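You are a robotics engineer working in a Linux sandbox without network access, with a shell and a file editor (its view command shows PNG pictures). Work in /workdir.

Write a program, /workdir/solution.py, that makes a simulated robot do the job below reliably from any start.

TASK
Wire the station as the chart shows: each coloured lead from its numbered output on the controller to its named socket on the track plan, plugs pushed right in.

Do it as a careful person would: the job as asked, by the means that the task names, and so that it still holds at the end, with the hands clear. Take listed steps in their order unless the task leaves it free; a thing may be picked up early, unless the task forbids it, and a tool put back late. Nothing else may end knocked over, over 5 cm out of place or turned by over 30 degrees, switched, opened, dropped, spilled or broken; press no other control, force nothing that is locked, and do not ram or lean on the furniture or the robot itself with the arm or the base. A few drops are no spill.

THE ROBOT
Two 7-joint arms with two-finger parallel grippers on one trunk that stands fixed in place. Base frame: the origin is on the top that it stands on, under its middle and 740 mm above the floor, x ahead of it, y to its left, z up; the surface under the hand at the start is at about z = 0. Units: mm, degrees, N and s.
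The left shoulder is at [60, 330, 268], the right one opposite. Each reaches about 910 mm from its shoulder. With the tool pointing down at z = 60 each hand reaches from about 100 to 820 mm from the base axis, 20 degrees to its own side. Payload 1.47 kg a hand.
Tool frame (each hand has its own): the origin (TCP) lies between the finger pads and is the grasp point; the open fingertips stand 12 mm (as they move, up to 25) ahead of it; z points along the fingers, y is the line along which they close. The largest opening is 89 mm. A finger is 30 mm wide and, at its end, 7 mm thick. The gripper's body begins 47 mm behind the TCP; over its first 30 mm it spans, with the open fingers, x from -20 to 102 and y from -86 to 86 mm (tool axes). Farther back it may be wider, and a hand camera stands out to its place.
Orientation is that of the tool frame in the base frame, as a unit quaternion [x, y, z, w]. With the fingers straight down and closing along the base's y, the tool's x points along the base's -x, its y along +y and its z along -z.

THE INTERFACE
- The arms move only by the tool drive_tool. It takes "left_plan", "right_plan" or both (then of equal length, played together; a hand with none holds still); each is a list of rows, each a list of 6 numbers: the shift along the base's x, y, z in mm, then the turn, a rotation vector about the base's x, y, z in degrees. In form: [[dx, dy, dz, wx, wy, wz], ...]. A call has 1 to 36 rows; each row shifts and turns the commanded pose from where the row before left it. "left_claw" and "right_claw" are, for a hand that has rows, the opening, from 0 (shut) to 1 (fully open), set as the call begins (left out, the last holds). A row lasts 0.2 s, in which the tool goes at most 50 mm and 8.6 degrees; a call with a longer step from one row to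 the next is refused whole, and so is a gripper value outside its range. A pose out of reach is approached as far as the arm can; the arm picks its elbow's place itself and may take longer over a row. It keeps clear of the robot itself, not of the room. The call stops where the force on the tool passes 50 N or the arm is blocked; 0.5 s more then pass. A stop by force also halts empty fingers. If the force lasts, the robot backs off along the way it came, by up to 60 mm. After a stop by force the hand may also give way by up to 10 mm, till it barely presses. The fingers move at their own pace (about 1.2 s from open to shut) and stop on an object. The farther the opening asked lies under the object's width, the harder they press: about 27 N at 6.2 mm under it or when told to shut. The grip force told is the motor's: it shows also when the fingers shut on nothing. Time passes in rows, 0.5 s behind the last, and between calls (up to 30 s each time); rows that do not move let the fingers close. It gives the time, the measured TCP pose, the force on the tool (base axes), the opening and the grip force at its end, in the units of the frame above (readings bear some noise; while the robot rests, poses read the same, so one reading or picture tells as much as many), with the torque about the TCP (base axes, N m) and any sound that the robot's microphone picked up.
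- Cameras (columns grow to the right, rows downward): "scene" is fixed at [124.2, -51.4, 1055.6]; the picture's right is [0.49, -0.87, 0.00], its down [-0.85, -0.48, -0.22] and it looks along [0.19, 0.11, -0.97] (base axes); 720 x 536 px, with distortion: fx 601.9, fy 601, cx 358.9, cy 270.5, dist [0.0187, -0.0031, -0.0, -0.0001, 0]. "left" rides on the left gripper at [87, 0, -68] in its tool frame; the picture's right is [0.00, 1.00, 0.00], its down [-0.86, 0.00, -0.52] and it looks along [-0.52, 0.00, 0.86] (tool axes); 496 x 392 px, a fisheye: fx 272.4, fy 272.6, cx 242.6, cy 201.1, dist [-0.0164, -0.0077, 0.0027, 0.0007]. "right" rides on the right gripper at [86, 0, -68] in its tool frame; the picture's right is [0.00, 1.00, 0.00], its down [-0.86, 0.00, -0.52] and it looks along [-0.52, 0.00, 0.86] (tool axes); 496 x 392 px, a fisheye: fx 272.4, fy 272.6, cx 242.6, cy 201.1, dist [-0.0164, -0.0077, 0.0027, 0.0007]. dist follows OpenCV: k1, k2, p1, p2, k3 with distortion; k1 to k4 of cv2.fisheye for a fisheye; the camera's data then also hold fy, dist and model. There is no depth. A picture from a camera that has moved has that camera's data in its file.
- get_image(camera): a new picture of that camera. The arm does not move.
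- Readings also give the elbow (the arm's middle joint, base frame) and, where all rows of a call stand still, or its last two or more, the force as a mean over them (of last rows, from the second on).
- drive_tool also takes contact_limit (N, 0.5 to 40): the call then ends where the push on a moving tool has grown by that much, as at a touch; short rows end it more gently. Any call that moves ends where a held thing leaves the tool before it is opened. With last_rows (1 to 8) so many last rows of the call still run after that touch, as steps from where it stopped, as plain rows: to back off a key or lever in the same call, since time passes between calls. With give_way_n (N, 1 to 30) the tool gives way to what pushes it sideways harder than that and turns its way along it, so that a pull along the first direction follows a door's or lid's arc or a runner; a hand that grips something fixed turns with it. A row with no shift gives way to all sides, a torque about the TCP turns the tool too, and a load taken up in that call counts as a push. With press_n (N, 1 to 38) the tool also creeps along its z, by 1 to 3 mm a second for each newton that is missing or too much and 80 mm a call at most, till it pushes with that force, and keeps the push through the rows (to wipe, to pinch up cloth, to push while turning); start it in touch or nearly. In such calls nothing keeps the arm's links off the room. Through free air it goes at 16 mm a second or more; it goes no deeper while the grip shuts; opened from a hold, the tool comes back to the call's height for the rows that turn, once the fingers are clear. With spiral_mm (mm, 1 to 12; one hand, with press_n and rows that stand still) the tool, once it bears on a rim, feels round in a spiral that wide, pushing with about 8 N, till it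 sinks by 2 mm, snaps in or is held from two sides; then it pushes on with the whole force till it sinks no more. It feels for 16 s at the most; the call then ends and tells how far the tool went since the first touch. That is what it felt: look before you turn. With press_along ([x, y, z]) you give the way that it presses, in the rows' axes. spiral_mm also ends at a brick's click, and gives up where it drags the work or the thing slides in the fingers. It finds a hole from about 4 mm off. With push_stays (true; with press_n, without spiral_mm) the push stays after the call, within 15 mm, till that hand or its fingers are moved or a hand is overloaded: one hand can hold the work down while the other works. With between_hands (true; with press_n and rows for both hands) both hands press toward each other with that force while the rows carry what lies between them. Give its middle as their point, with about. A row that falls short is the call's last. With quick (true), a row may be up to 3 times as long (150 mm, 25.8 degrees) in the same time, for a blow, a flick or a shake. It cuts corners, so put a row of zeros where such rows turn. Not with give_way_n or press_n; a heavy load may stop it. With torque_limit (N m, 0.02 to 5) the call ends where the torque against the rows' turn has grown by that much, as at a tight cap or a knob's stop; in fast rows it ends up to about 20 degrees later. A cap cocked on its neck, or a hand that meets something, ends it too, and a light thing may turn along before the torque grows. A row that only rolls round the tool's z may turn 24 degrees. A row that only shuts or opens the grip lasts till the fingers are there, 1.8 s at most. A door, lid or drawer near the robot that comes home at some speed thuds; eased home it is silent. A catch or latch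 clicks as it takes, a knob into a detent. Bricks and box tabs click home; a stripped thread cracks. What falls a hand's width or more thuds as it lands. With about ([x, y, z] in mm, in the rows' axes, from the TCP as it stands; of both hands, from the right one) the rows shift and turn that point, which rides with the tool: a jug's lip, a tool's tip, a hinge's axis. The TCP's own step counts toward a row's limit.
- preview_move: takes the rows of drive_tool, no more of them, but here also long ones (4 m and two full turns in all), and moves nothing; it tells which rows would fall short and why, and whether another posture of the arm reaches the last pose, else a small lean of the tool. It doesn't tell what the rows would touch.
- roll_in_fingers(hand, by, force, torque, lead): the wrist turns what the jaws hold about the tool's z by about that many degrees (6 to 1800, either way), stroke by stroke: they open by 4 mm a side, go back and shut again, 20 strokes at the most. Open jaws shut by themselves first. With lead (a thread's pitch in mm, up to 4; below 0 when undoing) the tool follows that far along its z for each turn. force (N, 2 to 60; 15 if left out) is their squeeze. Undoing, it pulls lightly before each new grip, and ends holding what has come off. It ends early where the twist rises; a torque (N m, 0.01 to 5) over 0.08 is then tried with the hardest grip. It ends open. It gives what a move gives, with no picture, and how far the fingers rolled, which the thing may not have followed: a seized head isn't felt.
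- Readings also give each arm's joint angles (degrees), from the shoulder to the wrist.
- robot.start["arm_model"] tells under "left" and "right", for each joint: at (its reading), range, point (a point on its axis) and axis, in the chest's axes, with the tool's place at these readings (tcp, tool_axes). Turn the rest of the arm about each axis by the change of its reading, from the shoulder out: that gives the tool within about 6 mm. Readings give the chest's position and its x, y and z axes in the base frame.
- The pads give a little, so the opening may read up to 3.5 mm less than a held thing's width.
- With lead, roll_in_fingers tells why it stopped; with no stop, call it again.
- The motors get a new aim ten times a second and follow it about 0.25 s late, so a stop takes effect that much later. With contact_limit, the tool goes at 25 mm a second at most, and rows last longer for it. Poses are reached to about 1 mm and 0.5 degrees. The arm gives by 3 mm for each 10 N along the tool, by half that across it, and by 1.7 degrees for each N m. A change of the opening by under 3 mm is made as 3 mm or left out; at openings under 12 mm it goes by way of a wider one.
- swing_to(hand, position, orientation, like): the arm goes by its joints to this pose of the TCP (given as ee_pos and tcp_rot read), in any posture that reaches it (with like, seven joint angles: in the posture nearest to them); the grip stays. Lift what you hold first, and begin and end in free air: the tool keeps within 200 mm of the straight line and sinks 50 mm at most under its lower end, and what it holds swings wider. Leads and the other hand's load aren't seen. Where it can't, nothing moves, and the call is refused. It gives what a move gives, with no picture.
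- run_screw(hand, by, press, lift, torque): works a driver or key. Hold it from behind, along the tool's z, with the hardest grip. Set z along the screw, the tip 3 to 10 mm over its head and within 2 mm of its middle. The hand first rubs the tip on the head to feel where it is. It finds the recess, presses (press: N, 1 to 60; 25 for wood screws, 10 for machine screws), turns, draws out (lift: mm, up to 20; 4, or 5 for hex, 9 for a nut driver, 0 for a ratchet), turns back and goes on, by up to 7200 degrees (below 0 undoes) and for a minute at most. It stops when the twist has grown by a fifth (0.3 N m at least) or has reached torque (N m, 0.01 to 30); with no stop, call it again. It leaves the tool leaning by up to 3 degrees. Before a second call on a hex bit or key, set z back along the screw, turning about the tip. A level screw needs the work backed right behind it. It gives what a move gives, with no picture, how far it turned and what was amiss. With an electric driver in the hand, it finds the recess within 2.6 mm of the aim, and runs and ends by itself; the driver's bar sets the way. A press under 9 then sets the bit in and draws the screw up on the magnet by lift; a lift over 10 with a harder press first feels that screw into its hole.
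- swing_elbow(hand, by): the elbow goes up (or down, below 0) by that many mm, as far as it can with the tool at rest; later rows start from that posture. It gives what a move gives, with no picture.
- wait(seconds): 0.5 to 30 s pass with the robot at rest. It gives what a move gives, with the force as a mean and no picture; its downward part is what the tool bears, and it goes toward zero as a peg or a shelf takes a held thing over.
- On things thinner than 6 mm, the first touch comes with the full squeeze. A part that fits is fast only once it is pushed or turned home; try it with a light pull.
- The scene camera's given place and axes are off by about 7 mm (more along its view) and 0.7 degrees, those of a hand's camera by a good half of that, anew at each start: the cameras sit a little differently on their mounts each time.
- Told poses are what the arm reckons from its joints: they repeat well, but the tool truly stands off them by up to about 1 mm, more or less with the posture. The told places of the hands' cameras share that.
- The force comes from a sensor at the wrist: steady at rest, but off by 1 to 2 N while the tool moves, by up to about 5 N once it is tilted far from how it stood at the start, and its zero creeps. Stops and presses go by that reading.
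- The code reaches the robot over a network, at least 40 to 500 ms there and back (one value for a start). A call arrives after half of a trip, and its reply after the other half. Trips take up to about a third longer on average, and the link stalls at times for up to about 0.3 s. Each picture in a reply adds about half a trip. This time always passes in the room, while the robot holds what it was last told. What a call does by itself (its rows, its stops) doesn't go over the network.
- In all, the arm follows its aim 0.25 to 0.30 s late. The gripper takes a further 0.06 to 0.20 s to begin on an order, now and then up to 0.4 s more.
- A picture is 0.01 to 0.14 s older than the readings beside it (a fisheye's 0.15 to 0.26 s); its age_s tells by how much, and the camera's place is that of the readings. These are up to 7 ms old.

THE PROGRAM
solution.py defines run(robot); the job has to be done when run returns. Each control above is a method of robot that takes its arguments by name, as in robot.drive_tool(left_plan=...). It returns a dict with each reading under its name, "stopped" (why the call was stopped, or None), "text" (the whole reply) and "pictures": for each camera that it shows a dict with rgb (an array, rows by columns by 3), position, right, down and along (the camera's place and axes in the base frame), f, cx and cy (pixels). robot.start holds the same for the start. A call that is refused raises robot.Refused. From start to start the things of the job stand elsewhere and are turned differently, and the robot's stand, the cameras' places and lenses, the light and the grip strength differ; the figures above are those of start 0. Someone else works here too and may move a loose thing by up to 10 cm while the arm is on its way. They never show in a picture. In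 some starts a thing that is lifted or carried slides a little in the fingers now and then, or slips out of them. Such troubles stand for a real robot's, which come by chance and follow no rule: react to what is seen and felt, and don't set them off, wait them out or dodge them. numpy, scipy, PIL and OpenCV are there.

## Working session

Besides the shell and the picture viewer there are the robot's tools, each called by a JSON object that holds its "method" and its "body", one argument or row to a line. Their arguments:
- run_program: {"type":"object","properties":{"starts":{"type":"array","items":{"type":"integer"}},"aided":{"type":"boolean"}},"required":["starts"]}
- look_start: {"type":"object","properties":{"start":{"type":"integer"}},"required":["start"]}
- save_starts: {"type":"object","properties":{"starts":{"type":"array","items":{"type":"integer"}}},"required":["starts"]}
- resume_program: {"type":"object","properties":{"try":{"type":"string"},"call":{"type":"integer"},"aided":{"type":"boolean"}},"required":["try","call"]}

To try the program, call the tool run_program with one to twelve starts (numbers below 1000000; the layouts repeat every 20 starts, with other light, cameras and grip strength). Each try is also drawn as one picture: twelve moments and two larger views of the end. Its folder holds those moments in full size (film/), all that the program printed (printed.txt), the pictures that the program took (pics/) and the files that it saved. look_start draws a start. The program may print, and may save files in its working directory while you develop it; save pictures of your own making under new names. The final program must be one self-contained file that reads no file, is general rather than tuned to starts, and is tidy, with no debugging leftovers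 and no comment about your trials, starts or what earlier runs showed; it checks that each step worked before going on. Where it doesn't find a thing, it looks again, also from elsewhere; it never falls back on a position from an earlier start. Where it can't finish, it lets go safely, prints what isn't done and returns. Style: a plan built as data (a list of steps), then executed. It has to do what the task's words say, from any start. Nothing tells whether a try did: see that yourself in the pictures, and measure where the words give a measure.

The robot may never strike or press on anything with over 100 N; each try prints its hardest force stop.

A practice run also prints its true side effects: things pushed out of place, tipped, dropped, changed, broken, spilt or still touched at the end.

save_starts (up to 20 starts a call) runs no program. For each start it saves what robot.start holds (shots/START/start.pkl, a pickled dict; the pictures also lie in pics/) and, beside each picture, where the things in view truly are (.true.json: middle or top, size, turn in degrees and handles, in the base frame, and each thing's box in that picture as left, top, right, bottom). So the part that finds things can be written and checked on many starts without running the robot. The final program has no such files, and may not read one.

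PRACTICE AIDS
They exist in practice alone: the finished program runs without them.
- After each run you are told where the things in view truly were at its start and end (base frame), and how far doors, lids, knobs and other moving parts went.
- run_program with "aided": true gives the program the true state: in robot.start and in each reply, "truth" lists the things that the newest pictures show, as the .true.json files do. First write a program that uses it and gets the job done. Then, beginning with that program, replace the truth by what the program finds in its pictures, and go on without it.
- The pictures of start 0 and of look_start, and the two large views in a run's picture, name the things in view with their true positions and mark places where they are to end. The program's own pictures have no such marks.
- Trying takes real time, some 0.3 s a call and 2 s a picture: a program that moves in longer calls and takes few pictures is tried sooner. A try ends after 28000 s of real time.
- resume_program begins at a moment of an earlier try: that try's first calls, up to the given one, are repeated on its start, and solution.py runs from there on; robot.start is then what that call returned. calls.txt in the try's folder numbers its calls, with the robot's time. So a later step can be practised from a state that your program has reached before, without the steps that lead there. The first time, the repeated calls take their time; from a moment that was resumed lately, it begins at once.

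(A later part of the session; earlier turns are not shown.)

```bash
cd /workdir; cat dev/src/50_job.py
```

```text
# ---------------------------------------------------------------- the job

SEARCH_PLACES = [Plug(np.array([x, y, BOARD_TOP]), 0.0) for x, y in (
    (50, 0), (40, 200), (40, -200), (40, 380), (40, -380), (150, 200), (150, -200), (-110, 170), (-110, -170))]
ELSEWHERE = np.array([(0, 0, 0), (-30, 25, 15), (20, -30, 0), (-25, -25, 30)])
LOW_VIEWPOINTS = [(x, side * y, -side * yaw) for x, y, yaw in ((150, 270, 90), (20, 250, 65), (-90, 130, 35), (-110, 40, 0))
                  for side in (1, -1)]
HOPS = ((0, 0), (-2.5, 0), (-0.5, 2.3), (-0.5, -2.3), (2.5, 0), (-5, 0), (5, 0), (-3, 2.3), (-3, -2.3))
# A cord hangs as its plugs are turned. Near these yaws the slack stays off the other sockets.
TIDY_YAWS = {**dict.fromkeys(OUTPUTS, 15),
             "LAMPS": -45, "WEST": -45, "LOOP": -90, "MAIN": -10, "YARD": -75, "EAST": -60, "SIGNAL": 45}
CLEAR_SCORE = 0.7
FIRM_PUSH = 25
PROUD_HEIGHT = 2.0
SNAP_HEIGHT = 5.0  # a plug that stands higher over its seat snaps when it is pushed home
CORD_REACH = 275.0
DETOUR_COST = 2.0


class Job:
    """What is known of the station, and the steps of wiring it. Plugs are kept in station axes."""

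    def __init__(self, robot):
        self.arms = [Arm(robot, hand) for hand in SIDE]
        self.doubt = (-85, 85)  # how far to either side the station may stand from where the arms take it to be
        self.wiring = {}
        self.loose = {colour: [] for colour in COLOURS}
        self.seated = {colour: {} for colour in COLOURS}
        self.proud = {}  # by colour and socket, how high each plug shows that does not look right in
        self.stopped_short = set()  # the sockets whose plug did not feel right in
        self.pressed = Counter()  # by socket, how often its plug was felt in place and pushed again
        self.attempt = 0
        self.tried = Counter()

    # ---- moving about

    def obstacles(self, arm, but=None, parked=False):
        blocks = [row for aside in self.doubt for row in furniture(arm.station.stepped(np.r_[0, aside, np.zeros(4)]))]
        for colour in COLOURS:
            blocks += [plug_block(plug.to_base(arm.station))
                       for plug in [*self.loose[colour], *self.seated[colour].values()] if plug is not but]
        for other in self.arms:
            if other is not arm:
                blocks += other.blocks(PARKED if parked else other.joints)
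        return blocks + [block(BASE, arm.foot, arm.foot + 70 * UP, FOOT_RADIUS)]

    def cords(self, arm, but=None):
        return [cord_block(plug.to_base(arm.station))
                for plugs in self.seated.values() for plug in plugs.values() if plug is not but]

    def airspace(self, arm):
        """The obstacles of a travelling hand, which also stays over the cords."""
        return self.obstacles(arm) + self.cords(arm) + [block(arm.station, (-60, -460, 0), (230, 460, 105))]

    def park(self, arm):
        if np.abs(arm.joints - PARKED).max() > 10:
            arm.travel(PARKED, self.airspace(arm))

    def make_way(self, arm):
        for other in self.arms:
            if other is not arm:
                self.park(other)

    def look_from(self, arm, at, yaws, lean):
        """A view with the camera near a point (station axes), at the most comfortable of some yaws."""
        self.make_way(arm)
        blocks, choices = self.airspace(arm), []
        for shift in np.roll(ELSEWHERE, -self.attempt, 0):
            for yaw in yaws:
                stance = stance_with(CAMERA, arm.station.to_base(at + shift), arm.station.yaw + yaw, lean)
                if hand_crowding(tool_pose(stance), arm.opening, blocks) < 1:
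                    choices += zip(*arm.postures(stance, blocks, 1))
            if choices:
                with suppress(Refusal):
                    arm.travel(min(choices, key=lambda choice: choice[1])[0], blocks)
                    return arm.look()
        raise Trouble(f"the {arm.hand} camera cannot get to its viewpoint")

    def nearer_first(self, y):
        return sorted(self.arms, key=lambda arm: -arm.side * y)

    def look_down(self, arms, x, y):
        """A view of the board round a point; if need be from farther ahead, or by the second arm."""
        for arm, ahead in itertools.product(arms, (10, 55, 100)):
            with suppress(Trouble):
                at = (np.clip(x + ahead, -110, 160), y, 230)
                return self.look_from(arm, at, arm.side * np.array([0, 30, 60, 90]), 15).within(arm.station)
        raise Trouble("no camera can get over the plug")

    # ---- looking

    def locate_station(self, arm):
        """Find the station, and learn how the camera sits on its mount and how it renders colours."""
        side = arm.side
        if arm.opening < 88:
            arm.grip(89)
        views = [self.look_from(arm, (110, side * 60 - 30, 400), [side * 10], 15)]
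        station = find_station(views[0])
        if station is None:
            raise Trouble("the station is not in view")
        for other in self.arms if len(self.doubt) > 1 else [arm]:
            other.station = station
        self.doubt = (0,)
        for x, y, z, yaw, lean in ((70, 40, 270, 70, 10), (80, 130, 250, -15, 35), (-20, -130, 250, 20, -15)):
            views.append(self.look_from(arm, (x, side * y, z), [side * yaw], lean))
        arm.mount, arm.station = calibrate(views, station)
        arm.grey = board_grey(views[0].remounted(arm.mount), arm.station)
        note("station", arm.station.at.round(1), "%.2f" % arm.station.yaw, arm.mount.round(2))

    def lookalikes(self, arm, colour):
        """What has a lead's colour but is no loose plug: its seated end, and the white feet of the arms."""
        feet = [box_corners(arm.station.to_local(other.foot + 27 * UP), 60, 30) for other in self.arms]
        return feet + [box_corners(plug.centre + 4 * UP, 9, 19) for plug in self.seated[colour].values()]

    def locate_leads(self, arm):
        """Find the plugs on an arm's side of the board."""
        near = np.array([30, arm.side * 300, 260])
        views = [self.look_from(arm, near, [arm.side * 30], 15).within(arm.station)]
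        for colour in COLOURS:
            found = self.loose[colour] + find_plugs(views, colour, near, 170, 2, self.lookalikes(arm, colour))
            best = sorted(found, key=lambda plug: -plug.score)[:2]
            self.loose[colour] = sorted(best, key=lambda plug: abs(plug.centre[1]))

    def study_chart(self):
        arm = self.arms[(self.attempt + 1) % 2]
        self.wiring = read_chart(self.look_from(arm, (50, 0, 385), [0], -42), arm.station)

    def plugs_near(self, guess, colour):
        """The loose plugs of a colour round a guess, seen from both of its sides; the clear and near ones first."""
        arms = self.nearer_first(guess.centre[1])
        spots = sorted(guess.frame.to_base([(0, -65, 0), (0, 65, 0)]), key=lambda spot: arms[0].side * spot[1])
        views = [self.look_down(arms, x, y) for x, y, _ in spots]
        found = find_plugs(views, colour, guess.centre, 160, 2 - len(self.seated[colour]), self.lookalikes(arms[0], colour))
        for plug in found:
            if distance(plug, guess) < 10:  # the earlier sight of it counts too
                plug.score = max(plug.score, (plug.score + guess.score) / 2)
        return sorted(found, key=lambda plug: (plug.score < CLEAR_SCORE, distance(plug, guess)))

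    def sight(self, colour):
        """A loose plug of a lead, looked for first where one was last. A faint one serves if no clear one shows."""
        known, sightings = self.loose[colour], []
        for guess in known + sorted(SEARCH_PLACES, key=partial(distance, (known + SEARCH_PLACES)[0])):
            found = self.plugs_near(guess, colour)
            if found and (distance(found[0], guess) > 45 or abs(np.sin(np.radians(found[0].yaw - guess.yaw))) > 0.6):
                guess = found[0]
                found = self.plugs_near(guess, colour)
            if found:
                sightings.append(found + [plug for plug in known if distance(plug, guess) > 100])
                if found[0].score >= CLEAR_SCORE:
                    break
        if not sightings:
            raise Trouble(f"no loose {colour} plug shows")
        self.loose[colour] = max(sightings, key=lambda plugs: plugs[0].score)[:2 - len(self.seated[colour])]
        return self.loose[colour][0]

    def low_views(self):
        """Views of the boxes from all round, each by the nearer arm that can get there."""
        views = []
        for x, y, yaw in LOW_VIEWPOINTS[::2] + LOW_VIEWPOINTS[1::2]:
            for arm in self.nearer_first(y):
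                with suppress(Trouble):
                    views.append(self.look_from(arm, (x, y, 190), [yaw], -30).within(arm.station))
                    break
        if len(views) < len(LOW_VIEWPOINTS) / 2:
            raise Trouble("too few viewpoints can be reached")
        return views

    def inspect(self):
        """See whether every plug that was pushed in still stands in its socket, and right in."""
        self.proud = {}
        plugs = {(colour, socket): plug for colour in COLOURS for socket, plug in self.seated[colour].items()}
        heights = standing_heights(self.low_views(), plugs)
        note("  seated?", {key[1]: float(height) for key, height in heights.items()})
        for (colour, socket), height in heights.items():
            pressed = self.pressed[socket]
            if socket in self.stopped_short and not pressed:
                height = max(height, PROUD_HEIGHT)
            if height >= PROUD_HEIGHT + 0.5 * (pressed > 1) and (np.isfinite(height) or not pressed):
                self.proud[colour, socket] = height

    # ---- handling a plug

    def best_route(self, plug, goals, slants):
        """The easiest route, shunning what was tried before in this step."""
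        found = [replace(route, cost=route.cost + self.tried[arm] / 2 + self.tried[arm, route.slant]) for arm in self.arms
                 for route in routes(arm, plug, goals, slants, self.obstacles(arm, plug, parked=True), self.cords(arm, plug))]
        note(' | '.join('%s %.2f s%d k%d' % (r.arm.hand[0], r.cost, r.slant, r.skew) for r in sorted(found, key=lambda r: r.cost)[:4]))
        return min(found, key=lambda route: route.cost, default=None)

    def set_out(self, route):
        """Bring the hand over the plug of a route."""
        self.tried.update([route.arm, (route.arm, route.slant)])
        self.make_way(route.arm)
        route.arm.travel(route.posture, self.airspace(route.arm))

    def reach_down(self, route, stance):
        """Bring the open fingers down to a stance; returns whether they touched the surface there."""
        arm = route.arm
        arm.move(raised(stance, 45), opening=grip_opening(route.skew), speed=0.5)
        arm.move(raised(stance, 14), speed=0.2, contact_limit=5)
        arm.settle(raised(stance, 14))
        touched = arm.move(raised(stance, -3), speed=0.04, contact_limit=3.5)
        if arm.pose.at[2] > stance[2] + 5:
            raise Trouble("the fingers met something over the plug")
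        return touched

    def pick(self, route, colour):
        """From over a loose plug, have a close look, go down and take it; returns how it is held."""
        arm, hold, expected = route.arm, Hold.ideal(route.slant), route.plug.to_base(route.arm.station)
        arm.move(raised(hold.stance_for(replace(expected, yaw=expected.yaw + route.skew)), 55), opening=45, speed=0.5)
        seen = fit_plug([arm.look()], colour, expected, SLIDING)
        note("  close look", (seen.centre - expected.centre).round(1), "%.1f %.2f" % (seen.yaw - expected.yaw, seen.score))
        if seen.score < 0.5 or distance(seen, expected) > 7 or abs(seen.yaw - expected.yaw) > 12:
            raise Trouble(f"the {colour} plug is no longer where it was")
        stance = hold.stance_for(replace(seen, yaw=seen.yaw + route.skew))
        touched = self.reach_down(route, stance)
        corners = arm.station.to_local(arm.pose.to_base([(-HALF_FINGER, 0, FINGERTIP), (HALF_FINGER, 0, FINGERTIP)]))
        higher = (corners[:, 2] - surface_height(route.plug.centre)).min()
        note("  down to", (arm.pose.at - stance[:3]).round(1), "touched" * bool(touched), "%.1f" % higher)
        if touched and abs(higher) < 1.5:  # the surface under the plug is now known by touch
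            seen = seen.changed(np.r_[0, 0, higher, 0, 0])
        arm.grip(0)
        if not arm.holds_plug:
            raise Trouble("the fingers did not close on the plug")
        peek(arm)
        return replace(hold, centre=arm.pose.to_local(seen.centre) * [1, 0, 1])

    def carry(self, arm, hold, goals):
        """Bring the held plug over the goal that is easiest to get to; returns the stance that puts it there."""
        start = arm.aim.stance
        ends = np.array([hold.stance_for(goal.to_base(arm.station)) for goal in goals])
        costs = delivery_costs(arm, arm.joints[None], start, raised(ends, 1.5), self.obstacles(arm), self.cords(arm))[0]
        costs -= [goal.score for goal in goals]
        paths = (carry_path(start, ends[index]) for index in np.argsort(costs)[:6] if np.isfinite(costs[index]))
        path = next((path for path in paths if arm.can_pass([*path, drawn_back(path[-1]), lifted(drawn_back(path[-1]))])), None)
        if path is None:
            raise Trouble("there is no way to carry the plug")
        note("  carry yaw %.0f cost %.2f" % (path[-1][3], costs.min()), "best %.0f" % ends[costs.argmin()][3])
        opening = arm.opening
        if arm.move(*path[:-3], speed=0.7, contact_limit=15) or arm.opening < opening - 2:
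            raise Trouble("the plug was lost or held back on its way")
        return path[-1]

    def sighted_seat(self, arm, socket, seat):
        """The stance that seats the held plug, corrected halfway by where the socket shows from over it."""
        place = arm.station.to_base(SOCKETS[socket])
        spotted = spot_socket(arm.look(), place, socket in PLAN_SOCKETS, 4)
        note("  socket", None if spotted is None else ((spotted - place) @ turn("z", seat[3])).round(1))
        return seat if spotted is None else seat + np.r_[(spotted - place) / 2, 0, 0]

    def push(self, arm, seat, force):
        """Push the held plug down with a force; returns how high over its seat it stays."""
        arm.shift((seat[2] - 22 - arm.aim.at[2]) * UP, 0.03, contact_limit=force)
        note("    push", force, "short %.1f" % (arm.pose.at[2] - seat[2]), ((arm.pose.at - seat[:3]) @ turn("z", seat[3])[:, :2]).round(1), "SNAP" * arm.snapped)
        return arm.pose.at[2] - seat[2]

    def push_home(self, arm, seat):
        """Push the held plug into the socket under it, feeling for the hole in small hops, until it snaps.

        Returns how high over its seat it stays.
        """
        for hop in HOPS:
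            over = raised(seat + np.r_[turn("z", seat[3])[:, :2] @ hop, 0, 0], PIN + 5)
            if arm.move(over, speed=0.15, contact_limit=8) == FELL_SHORT:
                break
            arm.settle(over)
            note("  hop", hop)
            mouth = min(self.push(arm, seat, 3.5), PIN + 1.5)
            self.push(arm, seat, 9)
            entered = arm.snapped or self.push(arm, seat, 16) < mouth - 1.5
            if entered and not arm.snapped:
                self.push(arm, seat, FIRM_PUSH)
            if arm.snapped:
                return self.push(arm, seat, FIRM_PUSH)
            peek(arm)
            arm.shift((over[2] - arm.aim.at[2]) * UP, 0.1)
            if entered or not arm.holds_plug:
                break
        raise Trouble("the plug does not go in")

    def let_go(self, arm):
        """Open the fingers, draw them off the plug and rise."""
        arm.grip(max(arm.opening, RELEASE_OPENING))
        back = drawn_back(arm.aim.stance)
        for goal in (back, back, lifted(back)):
            if np.linalg.norm(goal[:3] - arm.aim.at) > 3:
                arm.shift(goal[:3] - arm.aim.at, 0.2, contact_limit=6)
        peek(arm)

    def resting_places(self, colour, plug):
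        """Places beside the boxes, off the other leads and within the cord's reach; those near the plug are preferred."""
        places = [Plug(np.array([x, side * y, BOARD_TOP + HALF_WIDTH]), -side * yaw)
                  for side in (-1, 1) for x in (20, 70) for y in (205, 240, 275) for yaw in (0, 40)]
        places = [replace(place, score=-(distance(place, plug) / 250) ** 2) for place in places
                  if all(distance(place, end) < CORD_REACH for end in self.seated[colour].values())]
        leads = [other.along(np.arange(-170, 30, 10)) for plugs in self.loose.values() for other in plugs if other is not plug]
        free = [place for place in places if all(np.linalg.norm(lead - place.centre, axis=1).min() > 24 for lead in leads)]
        return free or places

    def lay_down(self, arm, hold, places):
        """Set the held plug down at one of some places or, if it is held back, under where it got to."""
        with suppress(Trouble):
            self.carry(arm, hold, places)
        arm.shift(-hold.plug(arm.pose).centre[2] * UP, 0.1, contact_limit=3.5)

    @contextmanager
    def holding(self, route, colour):
        """Take a plug; afterwards lay it down, unless it has snapped into a socket, and let go."""
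        arm = route.arm
        self.set_out(route)
        try:
            hold, arm.snapped = self.pick(route, colour), False
            self.loose[colour].remove(route.plug)
            origin = hold.plug(arm.pose.within(arm.station))
            try:
                yield hold
            except Trouble as trouble:
                note("TROUBLE (holding)", trouble)
                if arm.holds_plug:
                    self.lay_down(arm, hold, [origin] + self.resting_places(colour, origin))
                raise
            finally:
                if not arm.snapped:
                    left = hold.plug(arm.pose.within(arm.station))
                    self.loose[colour].insert(0, Plug(np.r_[left.centre[:2], BOARD_TOP], left.yaw))
        finally:
            self.let_go(arm)

    def move_by_cord(self, plug, places):
        """Take the cord behind a plug that no hand can get at, and lay it at one of some places."""
        cord = replace(plug, centre=plug.along(-35))
        route = self.best_route(cord, places, LAYING_SLANTS)
        if route is None:
            raise Trouble("no hand can take the plug where it lies")
        arm, hold = route.arm, Hold.ideal(route.slant)
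        self.set_out(route)
        try:
            self.reach_down(route, hold.stance_for(replace(cord, yaw=cord.yaw + route.skew).to_base(arm.station)))
            arm.grip(0)
            peek(arm)
            self.lay_down(arm, hold, places)
        finally:
            self.let_go(arm)

    def route_to(self, colour, goals):
        """A route that brings a plug of a lead to a goal. One that lies awkwardly is first laid elsewhere."""
        for detours in range(3):
            plug = self.sight(colour)
            direct = self.best_route(plug, goals, PLUGGING_SLANTS)
            if direct and (detours == 2 or direct.cost < DETOUR_COST * (1 + detours + self.attempt)):
                return direct
            places = self.resting_places(colour, plug)
            detour = self.best_route(plug, places, LAYING_SLANTS)
            if direct and not (detour and detour.cost + DETOUR_COST < direct.cost):
                return direct
            if detour:
                with self.holding(detour, colour) as hold:
                    self.lay_down(detour.arm, hold, places)
            else:
                self.move_by_cord(plug, places)
        raise Trouble(f"the {colour} plug keeps lying awkwardly")

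    def connect(self, colour, socket):
        """Bring one end of a lead into a socket."""
        note("==", colour, socket)
        if self.attempt in (2, 4):  # the other end may lie better
            self.loose[colour].reverse()
        goals = [replace(seated_plug(socket, TIDY_YAWS[socket] + off), score=-(off / 120) ** 2) for off in range(-180, 180, 15)]
        route = self.route_to(colour, goals)
        with self.holding(route, colour) as hold:
            arm = route.arm
            seat = self.sighted_seat(arm, socket, self.carry(arm, hold, goals))
            if self.push_home(arm, seat) > PROUD_HEIGHT + 0.2:
                self.stopped_short.add(socket)
            self.seated[colour][socket] = seated_plug(socket, seat[3] - arm.station.yaw)

    def comb(self, arm, seat, way):
        """With the open fingers astride a plug, slide their tips forward (1) or back (-1) over the surface."""
        start, end = [seat, seat + np.r_[36 * turn("z", seat[3])[:, 0], 0, 0]][::way]
        postures, reached = arm.chain.follow(arm.joints, [start, end])
        if reached and np.isfinite(arm.posture_cost(postures, self.obstacles(arm))).all():
            note("  comb", way)
            if not arm.move(raised(start, 3), speed=0.15, contact_limit=6):
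                self.push(arm, seat, 3)
                arm.shift(0.7 * UP, 0.1)
                arm.shift(end[:3] - start[:3], 0.1, contact_limit=6)
                peek(arm)
                arm.shift(6 * UP, 0.1, contact_limit=6)

    def push_again(self, plug, height, way):
        """Comb any cord out from under a standing plug (1: toward the gap) and push it home; returns whether it snapped."""
        route = self.best_route(plug, [replace(plug, yaw=plug.yaw + skew) for skew in STANDING_SKEWS], PLUGGING_SLANTS)
        if route is None:
            raise Trouble("no hand can take the plug where it stands")
        arm, yaw = route.arm, plug.yaw + route.skew
        seat = Hold.ideal(route.slant).stance_for(replace(plug, yaw=yaw).to_base(arm.station))
        stance = raised(seat, height)
        self.set_out(route)
        arm.move(lifted(drawn_back(stance)), opening=RELEASE_OPENING)
        try:
            if not arm.move(drawn_back(stance), stance, speed=0.2, contact_limit=6) and height <= SNAP_HEIGHT:
                faces_gap = (abs(wrapped(yaw)) < 90) == (plug.centre[0] < TRACK_PLAN[0][0])
                self.comb(arm, seat, way if faces_gap else -way)
            if arm.move(stance, speed=0.2, contact_limit=6):
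                raise Trouble("the fingers met something over the plug")
            arm.settle(stance)
            arm.grip(0)
            peek(arm)
            if not arm.holds_plug:
                raise Trouble("the fingers did not close on the plug")
            plug.yaw, arm.snapped = yaw, False
            self.push(arm, seat, FIRM_PUSH)
        finally:
            self.let_go(arm)
        return arm.snapped

    def press(self, colour, socket):
        """Push home a plug that does not look right in. If it may be out and is not felt in place, it counts as loose."""
        note("== press", colour, socket)
        height = self.proud[colour, socket]
        shows = np.isfinite(height)
        try:
            snapped = self.push_again(self.seated[colour][socket], height if shows else 2, (-1) ** self.pressed[socket])
            if shows and height > SNAP_HEIGHT and not snapped:
                raise Trouble("the plug does not go in")
            self.pressed[socket] += 1
        except Trouble as trouble:
            if height <= SNAP_HEIGHT:
                raise
            note("UNSEATED", trouble)
            self.loose[colour].append(self.seated[colour].pop(socket))

    # ---- the plans

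    def preparation(self):
        plan = []
        for arm in self.arms:
            plan += [Step(f"find the station with the {arm.hand} camera", partial(self.locate_station, arm)),
                     Step(f"find the leads on the {arm.hand}", partial(self.locate_leads, arm))]
        return plan + [Step("read the chart", self.study_chart)]

    def connections(self):
        """The steps still to do: the leads that lie nearest first, and of each its nearer socket first."""
        lying = {colour: (plugs + SEARCH_PLACES)[0].centre for colour, plugs in self.loose.items()}
        return [Step(f"plug the {colour} lead into {socket}", partial(self.connect, colour, socket), tries=6)
                for colour in sorted(self.wiring, key=lambda colour: abs(lying[colour][1]))
                for socket in sorted(self.wiring[colour], key=lambda name: np.linalg.norm(SOCKETS[name] - lying[colour]))
                if socket not in self.seated[colour]]

    def inspection(self):
        return [Step("inspect the plugs", self.inspect)]

    def pressings(self):
        return [Step(f"push the {colour} plug right into {socket}", partial(self.press, colour, socket))
                for colour, socket in self.proud]

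    def ending(self):
        return [Step(f"bring the {arm.hand} hand clear", partial(self.park, arm)) for arm in reversed(self.arms)]

    def execute(self, plan):
        """Do the steps of a plan, each until it works or its tries are spent; returns those that are not done."""
        undone = []
        for step in plan:
            self.tried.clear()
            for self.attempt in range(step.tries):
                try:
                    step.action()
                    break
                except (Trouble, ValueError, cv2.error) as trouble:  # the last two: a picture that yields no fit
                    note("TROUBLE", trouble)
                    print(f"Could not {step.purpose}: {trouble}")
            else:
                undone.append(step)
        return undone


@dataclass
class Step:
    purpose: str
    action: object
    tries: int = 4


def run(robot):
    job = Job(robot)
    undone = job.execute(job.preparation())
    if not undone:
        for _ in range(5):
            job.execute(job.pressings())
            job.execute(job.connections())
            undone = job.execute(job.inspection()) + job.pressings() + job.connections()
            if not undone:
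                break
    undone += job.execute(job.ending())
    print("\n".join(f"Not done: {step.purpose}" for step in undone) or "The station is wired.")
```

```bash
cd /workdir; cat runs/032_start123/trace.txt | cut -c1-200 | head -400 | grep -v "^ *[0-9.]* *\(push\|hop\)" | tail -220
```

```text
   .127 t216 r swing at 238.1 -325.4 262.3 J [-18, 25, 42, 123, -16, 138, -155] off 0.5 
SWING the right arm refuses a move: it found no way there; nothing moved [-52, 57, 90, 124, -9, 160, -167] None
TROUBLE the right arm finds no free way
== green WEST
   .128 t218 r swing at 297.8 -390.8 298.8 J [14, -8, -5, 121, -23, 117, -143] off 1.4 
   .129 t220 r swing at 372.6 -485.5 300.6 J [49, -39, -55, 120, -29, 94, -131] off 1.2 
   .130 t221 l swing at 251.8 212.8 157.2 J [74, -47, -45, 157, -22, 75, -130] off 1.3 
   .132 l look #27
   .133 t224 l swing at 254.2 343.1 157.0 J [46, -56, -45, 159, -30, 84, -152] off 0.7 
   .135 l look #28
  plug? green 2 [ -5.9 188.5  17.9] yaw 0.1 pitch -1.4  1.00 0.86
  plug? green 2 [ -6.1 221.7  17.7] yaw -0.2 pitch 0.6  1.00 0.86
r 0.84 s35 k0 | l 1.28 s35 k0 | r 1.41 s30 k0 | l 1.67 s42 k0
   .136 t228 l swing at 372.2 485.9 300.7 J [49, -39, -54, 120, -29, 94, -131] off 1.4 
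   .137 t231 r swing at 332.4 -234.7 252.4 J [54, 9, -19, 112, -18, 114, -124] off 1.9 
   .138 t233 r swing at 312.5 24.3 172.4 J [54, 33, -6, 83, 11, 107, -124] off 0.2 
   .139 t235 r swing at 225.8 253.9 153.9 J [53, 58, 8, 54, 39, 100, -124] off 0.6 
   .140 t236 r n=3  at 226.3 253.3 94.3 err -0.0 -0.3 -0.4/0.2 F -0.3 0.7 0.7 op 45.3 J [53, 62, 9, 56, 38, 95, -128] 
   .142 r look #29
  close look [-0.4  0.2  0. ] 0.2 0.85
   .143 t239 r n=1  at 225.9 253.8 84.5 err 0.0 -0.0 -0.2/0.2 F -0.9 0.5 0.9 op 22.3 J [53, 63, 9, 56, 38, 94, -128] 
   .144 t241 r n=4 {'contact_limit': 5} at 225.7 253.8 53.2 err -0.2 -0.0 -0.5/0.2 F -0.6 0.7 0.7 op 22.3 J [53, 66, 9, 54, 37, 93, -130] 
   .145 t243 r n=10 {'contact_limit': 3.5} at 225.9 253.9 40.4 err 0.0 0.1 3.7/0.2 F -0.3 0.5 1.7 op 22.3 J [54, 68, 6, 54, 39, 93, -131] stopped in row 10 (right hand): the force on the tool changed 
  down to [0.  0.1 0.7] touched 1.8
   .146 t244 r n=1  at 225.8 253.9 40.3 err -0.1 0.0 -0.1/0.0 F -0.5 0.5 0.9 op 12.1 J [54, 68, 6, 54, 39, 93, -131] 
   .148 r look #30
  carry yaw -16 cost 0.11 best -16
   .149 t257 r n=34 {'contact_limit': 15} at 302.0 153.5 154.7 err 0.2 -0.9 -0.3/0.2 F -0.9 -0.3 -0.5 op 12.1 J [94, 20, -20, 110, -34, 57, -69] 
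   .151 r look #31
  socket [-0.5 -0.1  0. ]
   .152 t261 r n=10 {'contact_limit': 8} at 301.5 152.7 85.7 err -0.0 -1.7 -0.4/0.2 F -0.6 0.0 -0.2 op 12.1 J [92, 27, -19, 112, -36, 49, -64] 
   .153 t262 r n=2  at 301.2 155.1 86.8 err -0.3 -1.0 0.3/0.2 F -0.4 0.1 -0.3 op 12.1 J [92, 27, -19, 111, -36, 50, -64] 
   .154 t264 r n=28 {'contact_limit': 3.5} at 301.2 154.8 80.4 err -0.3 -1.3 31.3/0.2 F -0.4 -0.7 -0.2 op 12.1 J [94, 28, -21, 111, -35, 48, -64] stopped in row 7 (right hand): the force on the tool c
   .155 t266 r n=23 {'contact_limit': 9} at 301.4 154.8 78.2 err 0.2 0.0 29.1/0.0 F -0.3 -1.2 1.7 op 12.1 J [94, 29, -21, 111, -35, 48, -64] stopped in row 6 (right hand): the force on the tool change
   .156 t269 r n=22 {'contact_limit': 16} at 301.4 155.3 70.6 err 0.0 0.5 21.5/0.5 F -0.4 -0.4 0.4 op 12.1 J [93, 30, -20, 111, -36, 48, -62] stopped in row 14 (right hand): the force on the tool chan
   .157 t272 r n=16 {'contact_limit': 25} at 301.5 155.5 70.6 err 0.1 0.2 21.5/0.3 F -0.3 -1.0 1.1 op 12.1 J [93, 30, -20, 111, -36, 48, -62] stopped in row 10 (right hand): the force on the tool chan
   .158 t273 r n=1  at 302.3 154.9 70.7 err 0.8 -0.6 0.1/0.5 F -0.5 0.0 0.0 op 23.2 J [93, 30, -20, 111, -36, 48, -63] 
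   .159 t275 r n=5 {'contact_limit': 6} at 279.4 161.0 103.1 err 0.1 -1.0 -0.1/0.5 F -0.3 0.1 -0.3 op 23.2 J [95, 26, -19, 111, -35, 53, -63] 
   .160 t278 r n=6 {'contact_limit': 6} at 279.0 161.5 155.2 err -0.3 -0.5 0.2/0.5 F -0.3 0.1 -0.6 op 23.2 J [95, 20, -18, 109, -34, 59, -66] 
   .162 r look #32
== green output 5
   .163 t281 r swing at 482.3 -175.5 312.4 J [67, -10, -32, 115, -32, 76, -99] off 4.9 
   .164 t282 r swing at 371.7 -486.3 300.1 J [49, -39, -55, 120, -29, 94, -131] off 1.2 
   .165 t284 l swing at 281.7 220.9 142.3 J [78, -44, -54, 154, -27, 72, -132] off 1.4 
   .167 l look #33
   .168 t287 l swing at 276.0 384.9 142.2 J [39, -51, -54, 156, -32, 78, -136] off 0.9 
   .170 l look #34
  plug? green 2 [  1.6 222.9  18. ] yaw 334.8 pitch -0.7  0.95 0.87
l 0.29 s35 k0 | l 0.32 s42 k0 | l 0.36 s30 k0 | r 0.38 s35 k0
   .171 t292 l swing at 256.6 320.0 143.8 J [76, -48, -70, 146, -28, 93, -142] off 1.2 
   .172 t293 l swing at 232.5 279.4 154.7 J [114, -48, -87, 136, -25, 109, -145] off 0.3 
   .173 t294 l n=3  at 232.1 279.6 94.7 err -0.4 -0.1 -0.3/0.4 F -0.2 0.0 0.3 op 45.0 J [121, -51, -99, 138, -32, 102, -145] 
   .175 l look #35
  close look [ 0.3 -0.3  0. ] -0.6 0.87
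   .176 t297 l n=1  at 232.4 279.4 85.2 err -0.3 0.3 0.2/0.3 F 0.1 0.0 0.5 op 22.0 J [122, -51, -100, 138, -33, 100, -145] 
   .177 t299 l n=4 {'contact_limit': 5} at 232.6 279.2 53.3 err -0.1 0.1 -0.7/0.3 F 0.2 -0.2 0.2 op 22.0 J [126, -54, -106, 138, -37, 97, -144] 
   .178 t300 l n=2  at 232.2 279.2 54.4 err -0.6 0.1 -0.3/0.3 F 0.2 -0.3 0.1 op 22.0 J [126, -54, -106, 138, -37, 97, -144] 
   .179 t303 l n=10 {'contact_limit': 3.5} at 232.7 279.3 38.9 err 0.0 0.2 1.9/0.3 F 0.2 -0.3 0.7 op 22.0 J [128, -56, -109, 137, -39, 96, -143] stopped in row 10 (left hand): the force on the tool ch
  down to [ 0.   0.2 -1.1] touched -0.1
   .180 t304 l n=1  at 232.7 279.3 38.9 err 0.0 0.0 0.0/0.0 F 0.0 0.0 0.4 op 12.1 J [128, -56, -109, 137, -39, 96, -143] 
   .182 l look #36
  carry yaw 44 cost 0.23 best 44
   .183 t321 l n=34 {'contact_limit': 15} at 192.7 10.0 154.8 err -0.0 0.5 -0.2/0.4 F 0.0 0.1 0.1 op 12.1 J [97, -2, -13, 133, -28, 74, -37] 
   .185 l look #37
  socket [-0.4 -0.   0. ]
   .186 t325 l n=9 {'contact_limit': 8} at 193.2 10.3 96.6 err 0.6 1.0 0.3/0.4 F -0.2 -0.1 -0.1 op 12.1 J [96, 6, -12, 136, -29, 64, -34] 
   .187 t326 l n=2  at 192.7 9.5 96.1 err 0.7 1.1 0.0/0.4 F 0.2 0.1 0.2 op 12.1 J [96, 6, -12, 136, -29, 64, -34] 
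   .188 t328 l n=27 {'contact_limit': 3.5} at 192.4 9.4 91.3 err 0.4 1.0 32.0/0.4 F -0.1 0.0 0.1 op 12.1 J [96, 6, -12, 136, -29, 64, -34] stopped in row 5 (left hand): the force on the tool changed b
   .189 t330 l n=24 {'contact_limit': 9} at 192.3 9.1 86.7 err -0.1 -0.3 27.4/0.5 F -0.5 0.1 0.3 op 12.1 J [95, 7, -12, 136, -29, 63, -33] stopped in row 8 (left hand): the force on the tool changed b
   .190 t333 l n=20 {'contact_limit': 16} at 192.3 9.3 81.8 err 0.0 0.2 22.5/0.4 F 0.1 0.5 1.2 op 12.1 J [95, 8, -12, 136, -30, 62, -33] stopped in row 9 (left hand): the force on the tool changed by 
   .191 t335 l n=17 {'contact_limit': 25} at 192.2 8.8 81.6 err -0.1 -0.5 22.3/0.6 F 0.5 1.2 1.1 op 12.1 J [95, 8, -11, 136, -30, 63, -32] stopped in row 8 (left hand): the force on the tool changed b
   .192 t336 l n=1  at 192.7 9.8 81.6 err 0.5 1.0 0.0/0.8 F 0.0 0.0 0.1 op 22.9 J [94, 8, -11, 136, -29, 62, -33] 
   .193 t338 l n=5 {'contact_limit': 6} at 176.2 -6.7 114.1 err 0.8 0.7 -0.0/0.7 F 0.1 0.1 0.1 op 22.9 J [96, 6, -9, 132, -27, 69, -34] 
   .194 t341 l n=5 {'contact_limit': 6} at 175.8 -6.9 155.1 err 0.4 0.5 0.1/0.7 F 0.0 -0.1 0.0 op 22.9 J [95, 1, -8, 130, -26, 75, -36] 
   .196 l look #38
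== blue output 1
   .197 t345 l swing at 283.1 255.3 141.8 J [67, -44, -50, 155, -26, 73, -139] off 1.1 
   .199 l look #39
   .200 t348 l swing at 276.4 418.5 142.2 J [29, -44, -50, 155, -28, 74, -147] off 0.5 
   .202 l look #40
  plug? blue 2 [ -6.2 289.   17.8] yaw 0.1 pitch -1.0  1.00 0.86
  plug? blue 2 [ -4.7 256.9  15.1] yaw 5.7 pitch -19.8  0.93 0.86
l 1.30 s35 k0 | l 1.32 s42 k0 | l 1.57 s30 k0 | r 1.65 s30 k-20
   .203 t353 l swing at 263.7 360.1 166.5 J [60, -59, -66, 146, -28, 94, -133] off 1.2 
   .204 t355 l swing at 228.9 324.3 155.2 J [92, -76, -84, 137, -30, 115, -119] off 1.3 
   .205 t356 l n=3  at 228.9 324.6 94.8 err 0.1 0.3 -0.2/0.3 F -0.4 -0.3 0.2 op 45.3 J [93, -78, -93, 138, -38, 110, -122] 
   .207 l look #41
  close look [0.9 0.5 0. ] 0.4 0.66
   .208 t359 l n=1  at 229.4 325.3 84.9 err -0.3 0.3 -0.1/0.3 F -0.2 -0.2 0.2 op 22.0 J [93, -78, -95, 138, -40, 110, -122] 
   .209 t361 l n=4 {'contact_limit': 5} at 229.4 325.2 53.7 err -0.3 0.2 -0.3/0.3 F -0.1 -0.2 0.3 op 22.0 J [94, -79, -100, 138, -44, 107, -123] 
   .210 t363 l n=10 {'contact_limit': 3.5} at 230.2 324.6 40.1 err 0.5 -0.4 3.1/0.3 F -0.4 -0.1 2.4 op 22.0 J [95, -80, -102, 137, -46, 106, -123] stopped in row 10 (left hand): the force on the tool 
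  down to [ 0.5 -0.4  0.1] touched 1.1
   .211 t365 l n=1  at 229.7 325.1 41.2 err -0.5 0.5 1.1/0.2 F -1.1 -0.8 2.5 op 12.4 J [95, -80, -102, 138, -46, 106, -123] 
   .213 l look #42
  carry yaw 59 cost 1.16 best 59
   .214 t378 l n=34 {'contact_limit': 15} at 199.2 174.0 155.1 err -0.5 0.8 0.1/0.4 F 0.1 0.0 0.1 op 12.4 J [84, -30, -8, 158, -28, 80, -31] 
   .216 l look #43
  socket [-0.5  0.3  0. ]
   .217 t382 l n=9 {'contact_limit': 8} at 199.3 173.8 96.7 err -0.2 0.7 0.3/0.5 F 0.0 -0.2 0.2 op 12.4 J [82, -20, -9, 162, -30, 67, -27] 
   .218 t383 l n=2  at 198.7 173.3 96.7 err -0.9 0.9 0.5/0.5 F 0.0 0.1 -0.2 op 12.4 J [82, -20, -9, 162, -30, 67, -27] 
   .219 t384 l n=27 {'contact_limit': 3.5} at 198.8 173.2 92.7 err -0.8 0.8 33.3/0.5 F 0.1 -0.2 0.0 op 12.4 J [82, -19, -9, 162, -30, 66, -26] stopped in row 4 (left hand): the force on the tool chang
   .220 t386 l n=25 {'contact_limit': 9} at 198.7 172.7 89.5 err -0.1 -0.5 30.1/0.5 F 0.1 0.1 0.3 op 12.1 J [82, -18, -9, 162, -31, 65, -26] stopped in row 7 (left hand): the force on the tool changed
   .221 t388 l n=22 {'contact_limit': 16} at 199.1 172.5 83.6 err 0.4 -0.2 24.2/0.2 F 0.1 0.5 1.0 op 12.1 J [82, -17, -9, 162, -31, 64, -26] stopped in row 9 (left hand): the force on the tool changed
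   .222 t391 l n=18 {'contact_limit': 25} at 198.8 172.2 79.4 err -0.3 -0.3 20.0/0.6 F -1.0 -2.5 -5.6 op 12.1 J [82, -16, -9, 163, -31, 63, -26] stopped in row 10 (left hand): the force on the tool ch
   .223 t393 l n=1  at 198.8 172.3 79.4 err 0.0 0.1 0.0/0.1 F 0.0 -0.1 0.0 op 23.2 J [82, -16, -9, 163, -31, 62, -26] 
   .224 t395 l n=5 {'contact_limit': 6} at 187.5 153.5 113.9 err 0.4 0.7 1.6/0.0 F 0.1 -0.2 0.1 op 23.2 J [84, -20, -6, 158, -27, 70, -27] 
   .225 t397 l n=5 {'contact_limit': 6} at 187.8 153.8 156.3 err 0.7 1.0 1.3/0.0 F 0.2 0.1 0.0 op 23.2 J [83, -26, -5, 155, -25, 79, -30] 
   .227 l look #44
== blue LOOP
   .228 t402 l swing at 283.3 288.7 142.3 J [56, -42, -46, 156, -25, 73, -148] off 0.9 
   .230 l look #45
   .231 t405 l swing at 277.8 451.1 141.6 J [28, -42, -54, 152, -30, 75, -152] off 0.9 
   .233 l look #46
  plug? blue 2 [ -9.  288.8  18.5] yaw -0.4 pitch -1.4  1.00 0.88
l 0.73 s35 k0 | l 0.79 s30 k0 | l 0.98 s42 k0 | r 1.34 s30 k-20
   .234 t410 l swing at 258.4 388.3 149.0 J [58, -49, -69, 145, -28, 93, -146] off 1.1 
   .235 t412 l swing at 224.8 354.7 155.0 J [88, -57, -85, 138, -28, 112, -138] off 0.4 
   .236 t413 l n=3  at 224.8 354.5 94.8 err -0.4 0.4 -0.2/0.3 F -0.2 0.2 0.2 op 45.3 J [93, -59, -96, 140, -35, 105, -139] 
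   .238 l look #47
  close look [ 0.4 -0.1  0. ] -0.4 0.80
   .239 t415 l n=1  at 225.1 354.1 85.2 err -0.4 0.3 0.2/0.1 F 0.0 -0.3 0.4 op 22.0 J [94, -60, -97, 140, -37, 104, -139] 
   .240 t417 l n=4 {'contact_limit': 5} at 225.0 354.3 54.0 err -0.5 0.5 0.0/0.1 F 0.0 -0.2 0.0 op 22.0 J [97, -62, -103, 139, -41, 101, -138] 
   .241 t418 l n=2  at 225.8 353.6 54.1 err -0.3 0.2 0.1/0.1 F -0.1 -0.1 0.0 op 22.0 J [97, -62, -103, 139, -41, 101, -138] 
   .242 t421 l n=10 {'contact_limit': 3.5} at 225.5 353.7 41.5 err -0.0 -0.1 4.5/0.0 F 0.0 -0.5 2.6 op 22.0 J [98, -62, -105, 139, -42, 100, -138] stopped in row 10 (left hand): the force on the tool 
  down to [-0.  -0.1  1.5] touched 2.5
   .243 t422 l n=1  at 225.6 353.6 41.8 err 0.1 -0.1 0.3/0.2 F -0.2 -0.9 1.5 op 12.1 J [98, -62, -105, 139, -42, 100, -138] 
   .245 l look #48
  carry yaw -61 cost 0.64 best -61
   .246 t440 l n=34 {'contact_limit': 15} at 350.9 87.7 154.9 err 0.7 -0.6 -0.1/0.1 F -0.5 -0.2 -0.4 op 12.1 J [99, -78, -77, 161, -89, 50, -154] 
   .248 l look #49
  socket [-1.1  1.2  0. ]
   .249 t445 l n=10 {'contact_limit': 8} at 351.3 88.7 85.4 err 0.9 -0.4 -1.0/0.1 F -0.1 -0.1 -0.3 op 12.1 J [102, -78, -94, 161, -107, 46, -150] 
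   .250 t446 l n=2  at 350.2 88.8 86.4 err 0.7 -0.7 -1.0/0.1 F -0.3 -0.3 -0.4 op 12.1 J [102, -78, -94, 161, -107, 46, -150] 
   .251 t448 l n=28 {'contact_limit': 3.5} at 350.5 88.9 80.8 err 1.0 -0.6 31.4/0.1 F -0.1 -0.2 0.9 op 12.1 J [102, -78, -95, 161, -109, 45, -149] stopped in row 7 (left hand): the force on the tool c
   .252 t450 l n=23 {'contact_limit': 9} at 350.8 89.0 77.2 err 0.3 0.1 27.8/0.2 F 0.3 -1.0 0.7 op 12.1 J [102, -78, -96, 161, -110, 44, -149] stopped in row 7 (left hand): the force on the tool chang
   .253 t453 l n=21 {'contact_limit': 16} at 350.8 88.6 72.0 err 0.0 -0.4 22.6/0.4 F 0.3 -1.4 0.8 op 12.1 J [103, -78, -98, 161, -112, 44, -148] stopped in row 12 (left hand): the force on the tool ch
   .254 t456 l n=17 {'contact_limit': 25} at 350.7 89.0 70.5 err -0.1 0.4 21.1/1.1 F 0.1 -0.6 -0.2 op 12.1 J [102, -78, -99, 161, -114, 42, -148] stopped in row 12 (left hand): the force on the tool c
   .255 t457 l n=1  at 350.8 89.1 70.7 err 0.1 0.1 0.2/0.0 F 0.4 0.0 0.5 op 22.9 J [102, -78, -99, 161, -114, 42, -148] 
   .256 t459 l n=5 {'contact_limit': 6} at 339.0 109.8 102.3 err -0.2 -0.2 -0.3/0.0 F -0.3 -0.2 -0.5 op 22.9 J [92, -76, -91, 166, -103, 41, -155] 
   .257 t462 l n=6 {'contact_limit': 6} at 339.4 110.1 155.3 err 0.2 0.1 0.3/0.0 F -0.2 -0.3 -0.5 op 22.9 J [89, -77, -77, 166, -86, 46, -160] 
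   .259 l look #50
== purple output 7
   .260 t465 l swing at 371.3 486.1 300.8 J [48, -39, -54, 120, -29, 94, -131] off 1.5 
   .261 t467 r swing at 276.5 -128.9 141.4 J [90, -29, -52, 148, -13, 62, -127] off 1.5 
   .263 r look #51
   .264 t470 r swing at 272.8 -259.2 141.9 J [67, -48, -50, 157, -28, 75, -136] off 1.8 
   .266 r look #52
  plug? purple 2 [  -6.6 -291.    18.6] yaw -0.6 pitch -1.9  1.00 0.86
  plug? purple 2 [  -6.7 -258.2   18.5] yaw 0.3 pitch -1.7  1.00 0.88
l 0.12 s35 k0 | l 0.45 s42 k0 | l 0.62 s30 k0 | r 0.89 s35 k0
   .267 t475 r swing at 372.3 -485.8 300.3 J [50, -40, -55, 120, -30, 95, -130] off 0.3 
   .268 t478 l swing at 262.8 114.0 248.2 J [64, 0, -29, 116, 13, 105, -129] off 1.3 
   .269 t479 l swing at 217.2 -191.6 154.6 J [46, 44, 13, 77, 35, 94, -131] off 2.4 
   .270 t481 l n=3  at 217.0 -192.5 95.2 err 0.1 -0.0 0.2/0.1 F 0.0 -0.7 -0.2 op 45.0 J [46, 49, 13, 78, 34, 89, -135] 
   .272 l look #53
  close look [ 2.5 -0.8  0. ] -0.0 0.86
   .273 t484 l n=1  at 219.5 -193.6 85.1 err 0.1 -0.3 0.1/0.1 F 0.0 -0.5 0.1 op 22.0 J [46, 51, 13, 77, 34, 88, -135] 
   .274 t486 l n=4 {'contact_limit': 5} at 219.6 -193.4 54.4 err 0.2 -0.1 0.4/0.1 F 0.1 -0.4 0.2 op 22.0 J [47, 54, 13, 77, 33, 86, -136] 
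   .275 t489 l n=10 {'contact_limit': 3.5} at 219.5 -193.2 39.1 err 0.1 0.1 2.1/0.1 F 0.1 -0.2 0.7 op 22.0 J [47, 56, 13, 76, 33, 85, -137] stopped in row 10 (left hand): the force on the tool changed
  down to [ 0.1  0.1 -0.9] touched 0.2
   .276 t490 l n=1  at 219.6 -193.2 39.1 err 0.1 0.0 0.0/0.0 F 0.2 -0.4 0.1 op 12.1 J [47, 56, 13, 76, 33, 85, -137] 
   .278 l look #54
  carry yaw 14 cost 0.01 best 14
   .279 t502 l n=34 {'contact_limit': 15} at 185.7 -64.9 155.1 err -0.3 0.2 0.1/0.4 F 0.2 -0.4 -0.4 op 12.1 J [68, 1, 21, 132, -40, 62, -53] 
   .281 l look #55
  socket [0. 0. 0.]
   .282 t506 l n=9 {'contact_limit': 8} at 186.0 -64.6 96.2 err 0.0 0.5 -0.5/0.3 F 0.3 -0.2 -0.2 op 12.1 J [68, 9, 20, 134, -46, 57, -45] 
   .283 t507 l n=2  at 185.9 -64.7 96.4 err -0.0 1.0 -0.8/0.4 F 0.0 -0.1 -0.2 op 12.1 J [68, 9, 20, 134, -46, 57, -45] 
   .284 t509 l n=28 {'contact_limit': 3.5} at 185.7 -65.4 90.9 err -0.2 0.3 31.2/0.4 F 0.2 -0.1 1.0 op 12.1 J [68, 10, 20, 134, -47, 56, -44] stopped in row 7 (left hand): the force on the tool change
   .285 t511 l n=23 {'contact_limit': 9} at 185.6 -65.6 87.5 err -0.1 -0.2 27.8/0.4 F 0.1 -0.6 0.2 op 12.1 J [68, 10, 20, 133, -48, 57, -44] stopped in row 7 (left hand): the force on the tool changed
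   .286 t514 l n=21 {'contact_limit': 16} at 185.6 -65.7 82.6 err 0.0 -0.1 22.9/0.4 F 0.3 -0.5 0.8 op 12.1 J [68, 11, 20, 134, -48, 56, -43] stopped in row 10 (left hand): the force on the tool change
   .287 t517 l n=17 {'contact_limit': 25} at 185.5 -65.5 82.6 err -0.1 0.2 22.9/0.3 F 0.8 -0.7 0.6 op 12.1 J [68, 11, 20, 134, -49, 56, -43] stopped in row 10 (left hand): the force on the tool change
   .288 t518 l n=1  at 185.6 -65.6 82.5 err 0.1 -0.1 -0.1/0.5 F 0.0 -0.1 -0.3 op 23.2 J [67, 11, 20, 133, -48, 56, -43] 
   .289 t520 l n=5 {'contact_limit': 6} at 162.7 -70.5 115.1 err -0.2 0.6 -0.1/0.5 F 0.1 -0.6 -0.1 op 23.2 J [69, 7, 23, 132, -43, 61, -46] 
   .290 t522 l n=5 {'contact_limit': 6} at 163.1 -71.0 154.8 err 0.2 0.1 -0.2/0.5 F 0.0 -0.3 -0.2 op 23.2 J [68, 2, 24, 130, -39, 64, -51] 
   .292 l look #56
== purple SIGNAL
   .293 t525 l swing at 416.5 170.7 309.5 J [56, -19, -14, 126, -34, 79, -92] off 2.6 
   .294 t528 l swing at 372.9 484.3 300.5 J [49, -39, -54, 120, -29, 94, -131] off 1.3 
   .295 t529 r swing at 275.1 -161.6 141.9 J [88, -37, -54, 151, -21, 66, -125] off 1.6 
   .297 r look #57
   .298 t532 r swing at 271.5 -292.0 141.9 J [59, -50, -49, 158, -29, 77, -142] off 1.1 
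   .300 r look #58
  plug? purple 2 [ -15.2 -283.2   18.8] yaw 48.7 pitch -1.6  0.98 0.86
   .301 t535 r swing at 217.2 -174.7 141.6 J [81, -48, -45, 161, -22, 69, -119] off 1.4 
   .303 r look #59
   .304 t537 r swing at 303.7 -296.1 141.4 J [59, -49, -56, 155, -29, 72, -117] off 1.0 
   .306 r look #60
  plug? purple 2 [ -15.1 -283.5   18. ] yaw 48.8 pitch -1.8  1.00 0.86
l 0.12 s42 k0 | l 0.12 s35 k0 | l 0.13 s30 k0 | l 0.17 s25 k0
   .307 t542 r swing at 372.1 -485.5 300.4 J [49, -39, -54, 120, -29, 94, -131] off 1.3 
   .308 t544 l swing at 393.0 71.4 290.0 J [57, -12, -30, 120, 20, 73, -126] off 1.2 
   .309 t546 l swing at 201.4 -202.4 154.8 J [66, 15, -4, 120, 68, 50, -120] off 2.6 
   .310 t548 l n=3  at 201.5 -201.9 96.3 err 0.5 0.9 0.1/0.1 F -0.1 -0.4 -0.3 op 45.0 J [64, 22, -2, 120, 74, 48, -128] 
   .312 l look #61
  close look [ 1.8 -0.   0. ] -0.2 0.86
   .313 t551 l n=1  at 202.5 -202.6 86.3 err -0.3 0.3 0.1/0.3 F 0.1 -0.6 -0.4 op 22.0 J [64, 23, -2, 120, 75, 47, -130] 
   .314 t553 l n=4 {'contact_limit': 5} at 203.3 -203.2 55.4 err 0.5 -0.3 0.2/0.3 F 0.0 -0.3 -0.2 op 22.0 J [63, 28, -1, 119, 78, 46, -134] 
   .315 t556 l n=10 {'contact_limit': 3.5} at 202.8 -203.0 40.1 err -0.0 -0.1 1.9/0.3 F -0.3 -0.3 0.1 op 22.0 J [63, 30, 0, 118, 79, 46, -136] stopped in row 10 (left hand): the force on the tool chan
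  down to [-0.  -0.1 -1.1] touched -0.1
   .316 t557 l n=1  at 202.8 -203.0 40.1 err 0.0 0.0 0.0/0.0 F -0.1 -0.8 -0.4 op 12.1 J [63, 30, 0, 118, 79, 46, -136] 
   .318 l look #62
  carry yaw 44 cost 0.00 best 44
   .319 t570 l n=34 {'contact_limit': 15} at 328.8 -89.0 155.7 err -0.2 -1.9 0.7/0.4 F 0.5 -0.5 -0.1 op 12.1 J [89, 25, -18, 104, -31, 75, -51] 
   .321 l look #63
  socket [-0.9  0.2  0. ]
   .322 t575 l n=11 {'contact_limit': 8} at 329.0 -88.3 85.5 err 0.4 -0.9 -0.4/0.4 F 0.4 -0.8 0.0 op 12.1 J [87, 31, -17, 106, -32, 68, -47] 
   .323 t576 l n=2  at 328.5 -86.9 85.7 err 0.3 -0.5 -0.5/0.4 F 0.5 -0.6 -0.2 op 12.1 J [87, 31, -17, 106, -32, 68, -47] 
   .324 t578 l n=28 {'contact_limit': 3.5} at 329.0 -87.5 79.9 err 0.8 -1.1 31.0/0.4 F 0.8 0.0 1.7 op 12.1 J [88, 32, -18, 106, -31, 67, -47] stopped in row 8 (left hand): the force on the tool change
   .325 t580 l n=23 {'contact_limit': 9} at 328.8 -87.6 75.9 err -0.2 -0.1 27.0/0.4 F 1.0 -0.6 0.8 op 12.1 J [88, 33, -18, 106, -31, 67, -46] stopped in row 8 (left hand): the force on the tool change
   .326 t583 l n=20 {'contact_limit': 16} at 329.2 -87.2 71.2 err 0.4 0.4 22.3/0.5 F 0.4 0.1 1.1 op 12.1 J [88, 33, -18, 106, -31, 66, -46] stopped in row 10 (left hand): the force on the tool changed
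   .327 t585 l n=17 {'contact_limit': 25} at 329.3 -87.6 71.1 err 0.1 -0.4 22.2/0.6 F 1.0 0.3 1.0 op 12.1 J [88, 33, -17, 105, -31, 67, -46] stopped in row 10 (left hand): the force on the tool change
   .328 t586 l n=1  at 328.4 -87.2 71.1 err -0.9 0.4 0.0/0.7 F 0.6 -0.3 0.1 op 22.9 J [88, 33, -17, 106, -31, 66, -46] 
   .329 t589 l n=5 {'contact_limit': 6} at 308.8 -106.2 100.0 err -1.1 0.3 -0.6/0.7 F 0.6 -0.7 0.1 op 22.9 J [89, 32, -16, 102, -30, 72, -47] 
   .330 t592 l n=6 {'contact_limit': 6} at 308.8 -106.1 155.1 err -1.1 0.4 0.1/0.7 F 0.7 -0.7 -0.1 op 22.9 J [89, 26, -16, 100, -30, 78, -50] 
   .332 l look #64
== white output 4
   .333 t594 l swing at 407.4 188.5 223.7 J [69, -10, -30, 128, -30, 77, -100] off 3.1 
   .334 t596 l swing at 282.6 322.0 142.5 J [54, -47, -50, 156, -30, 77, -150] off 1.0 
   .336 l look #65
```

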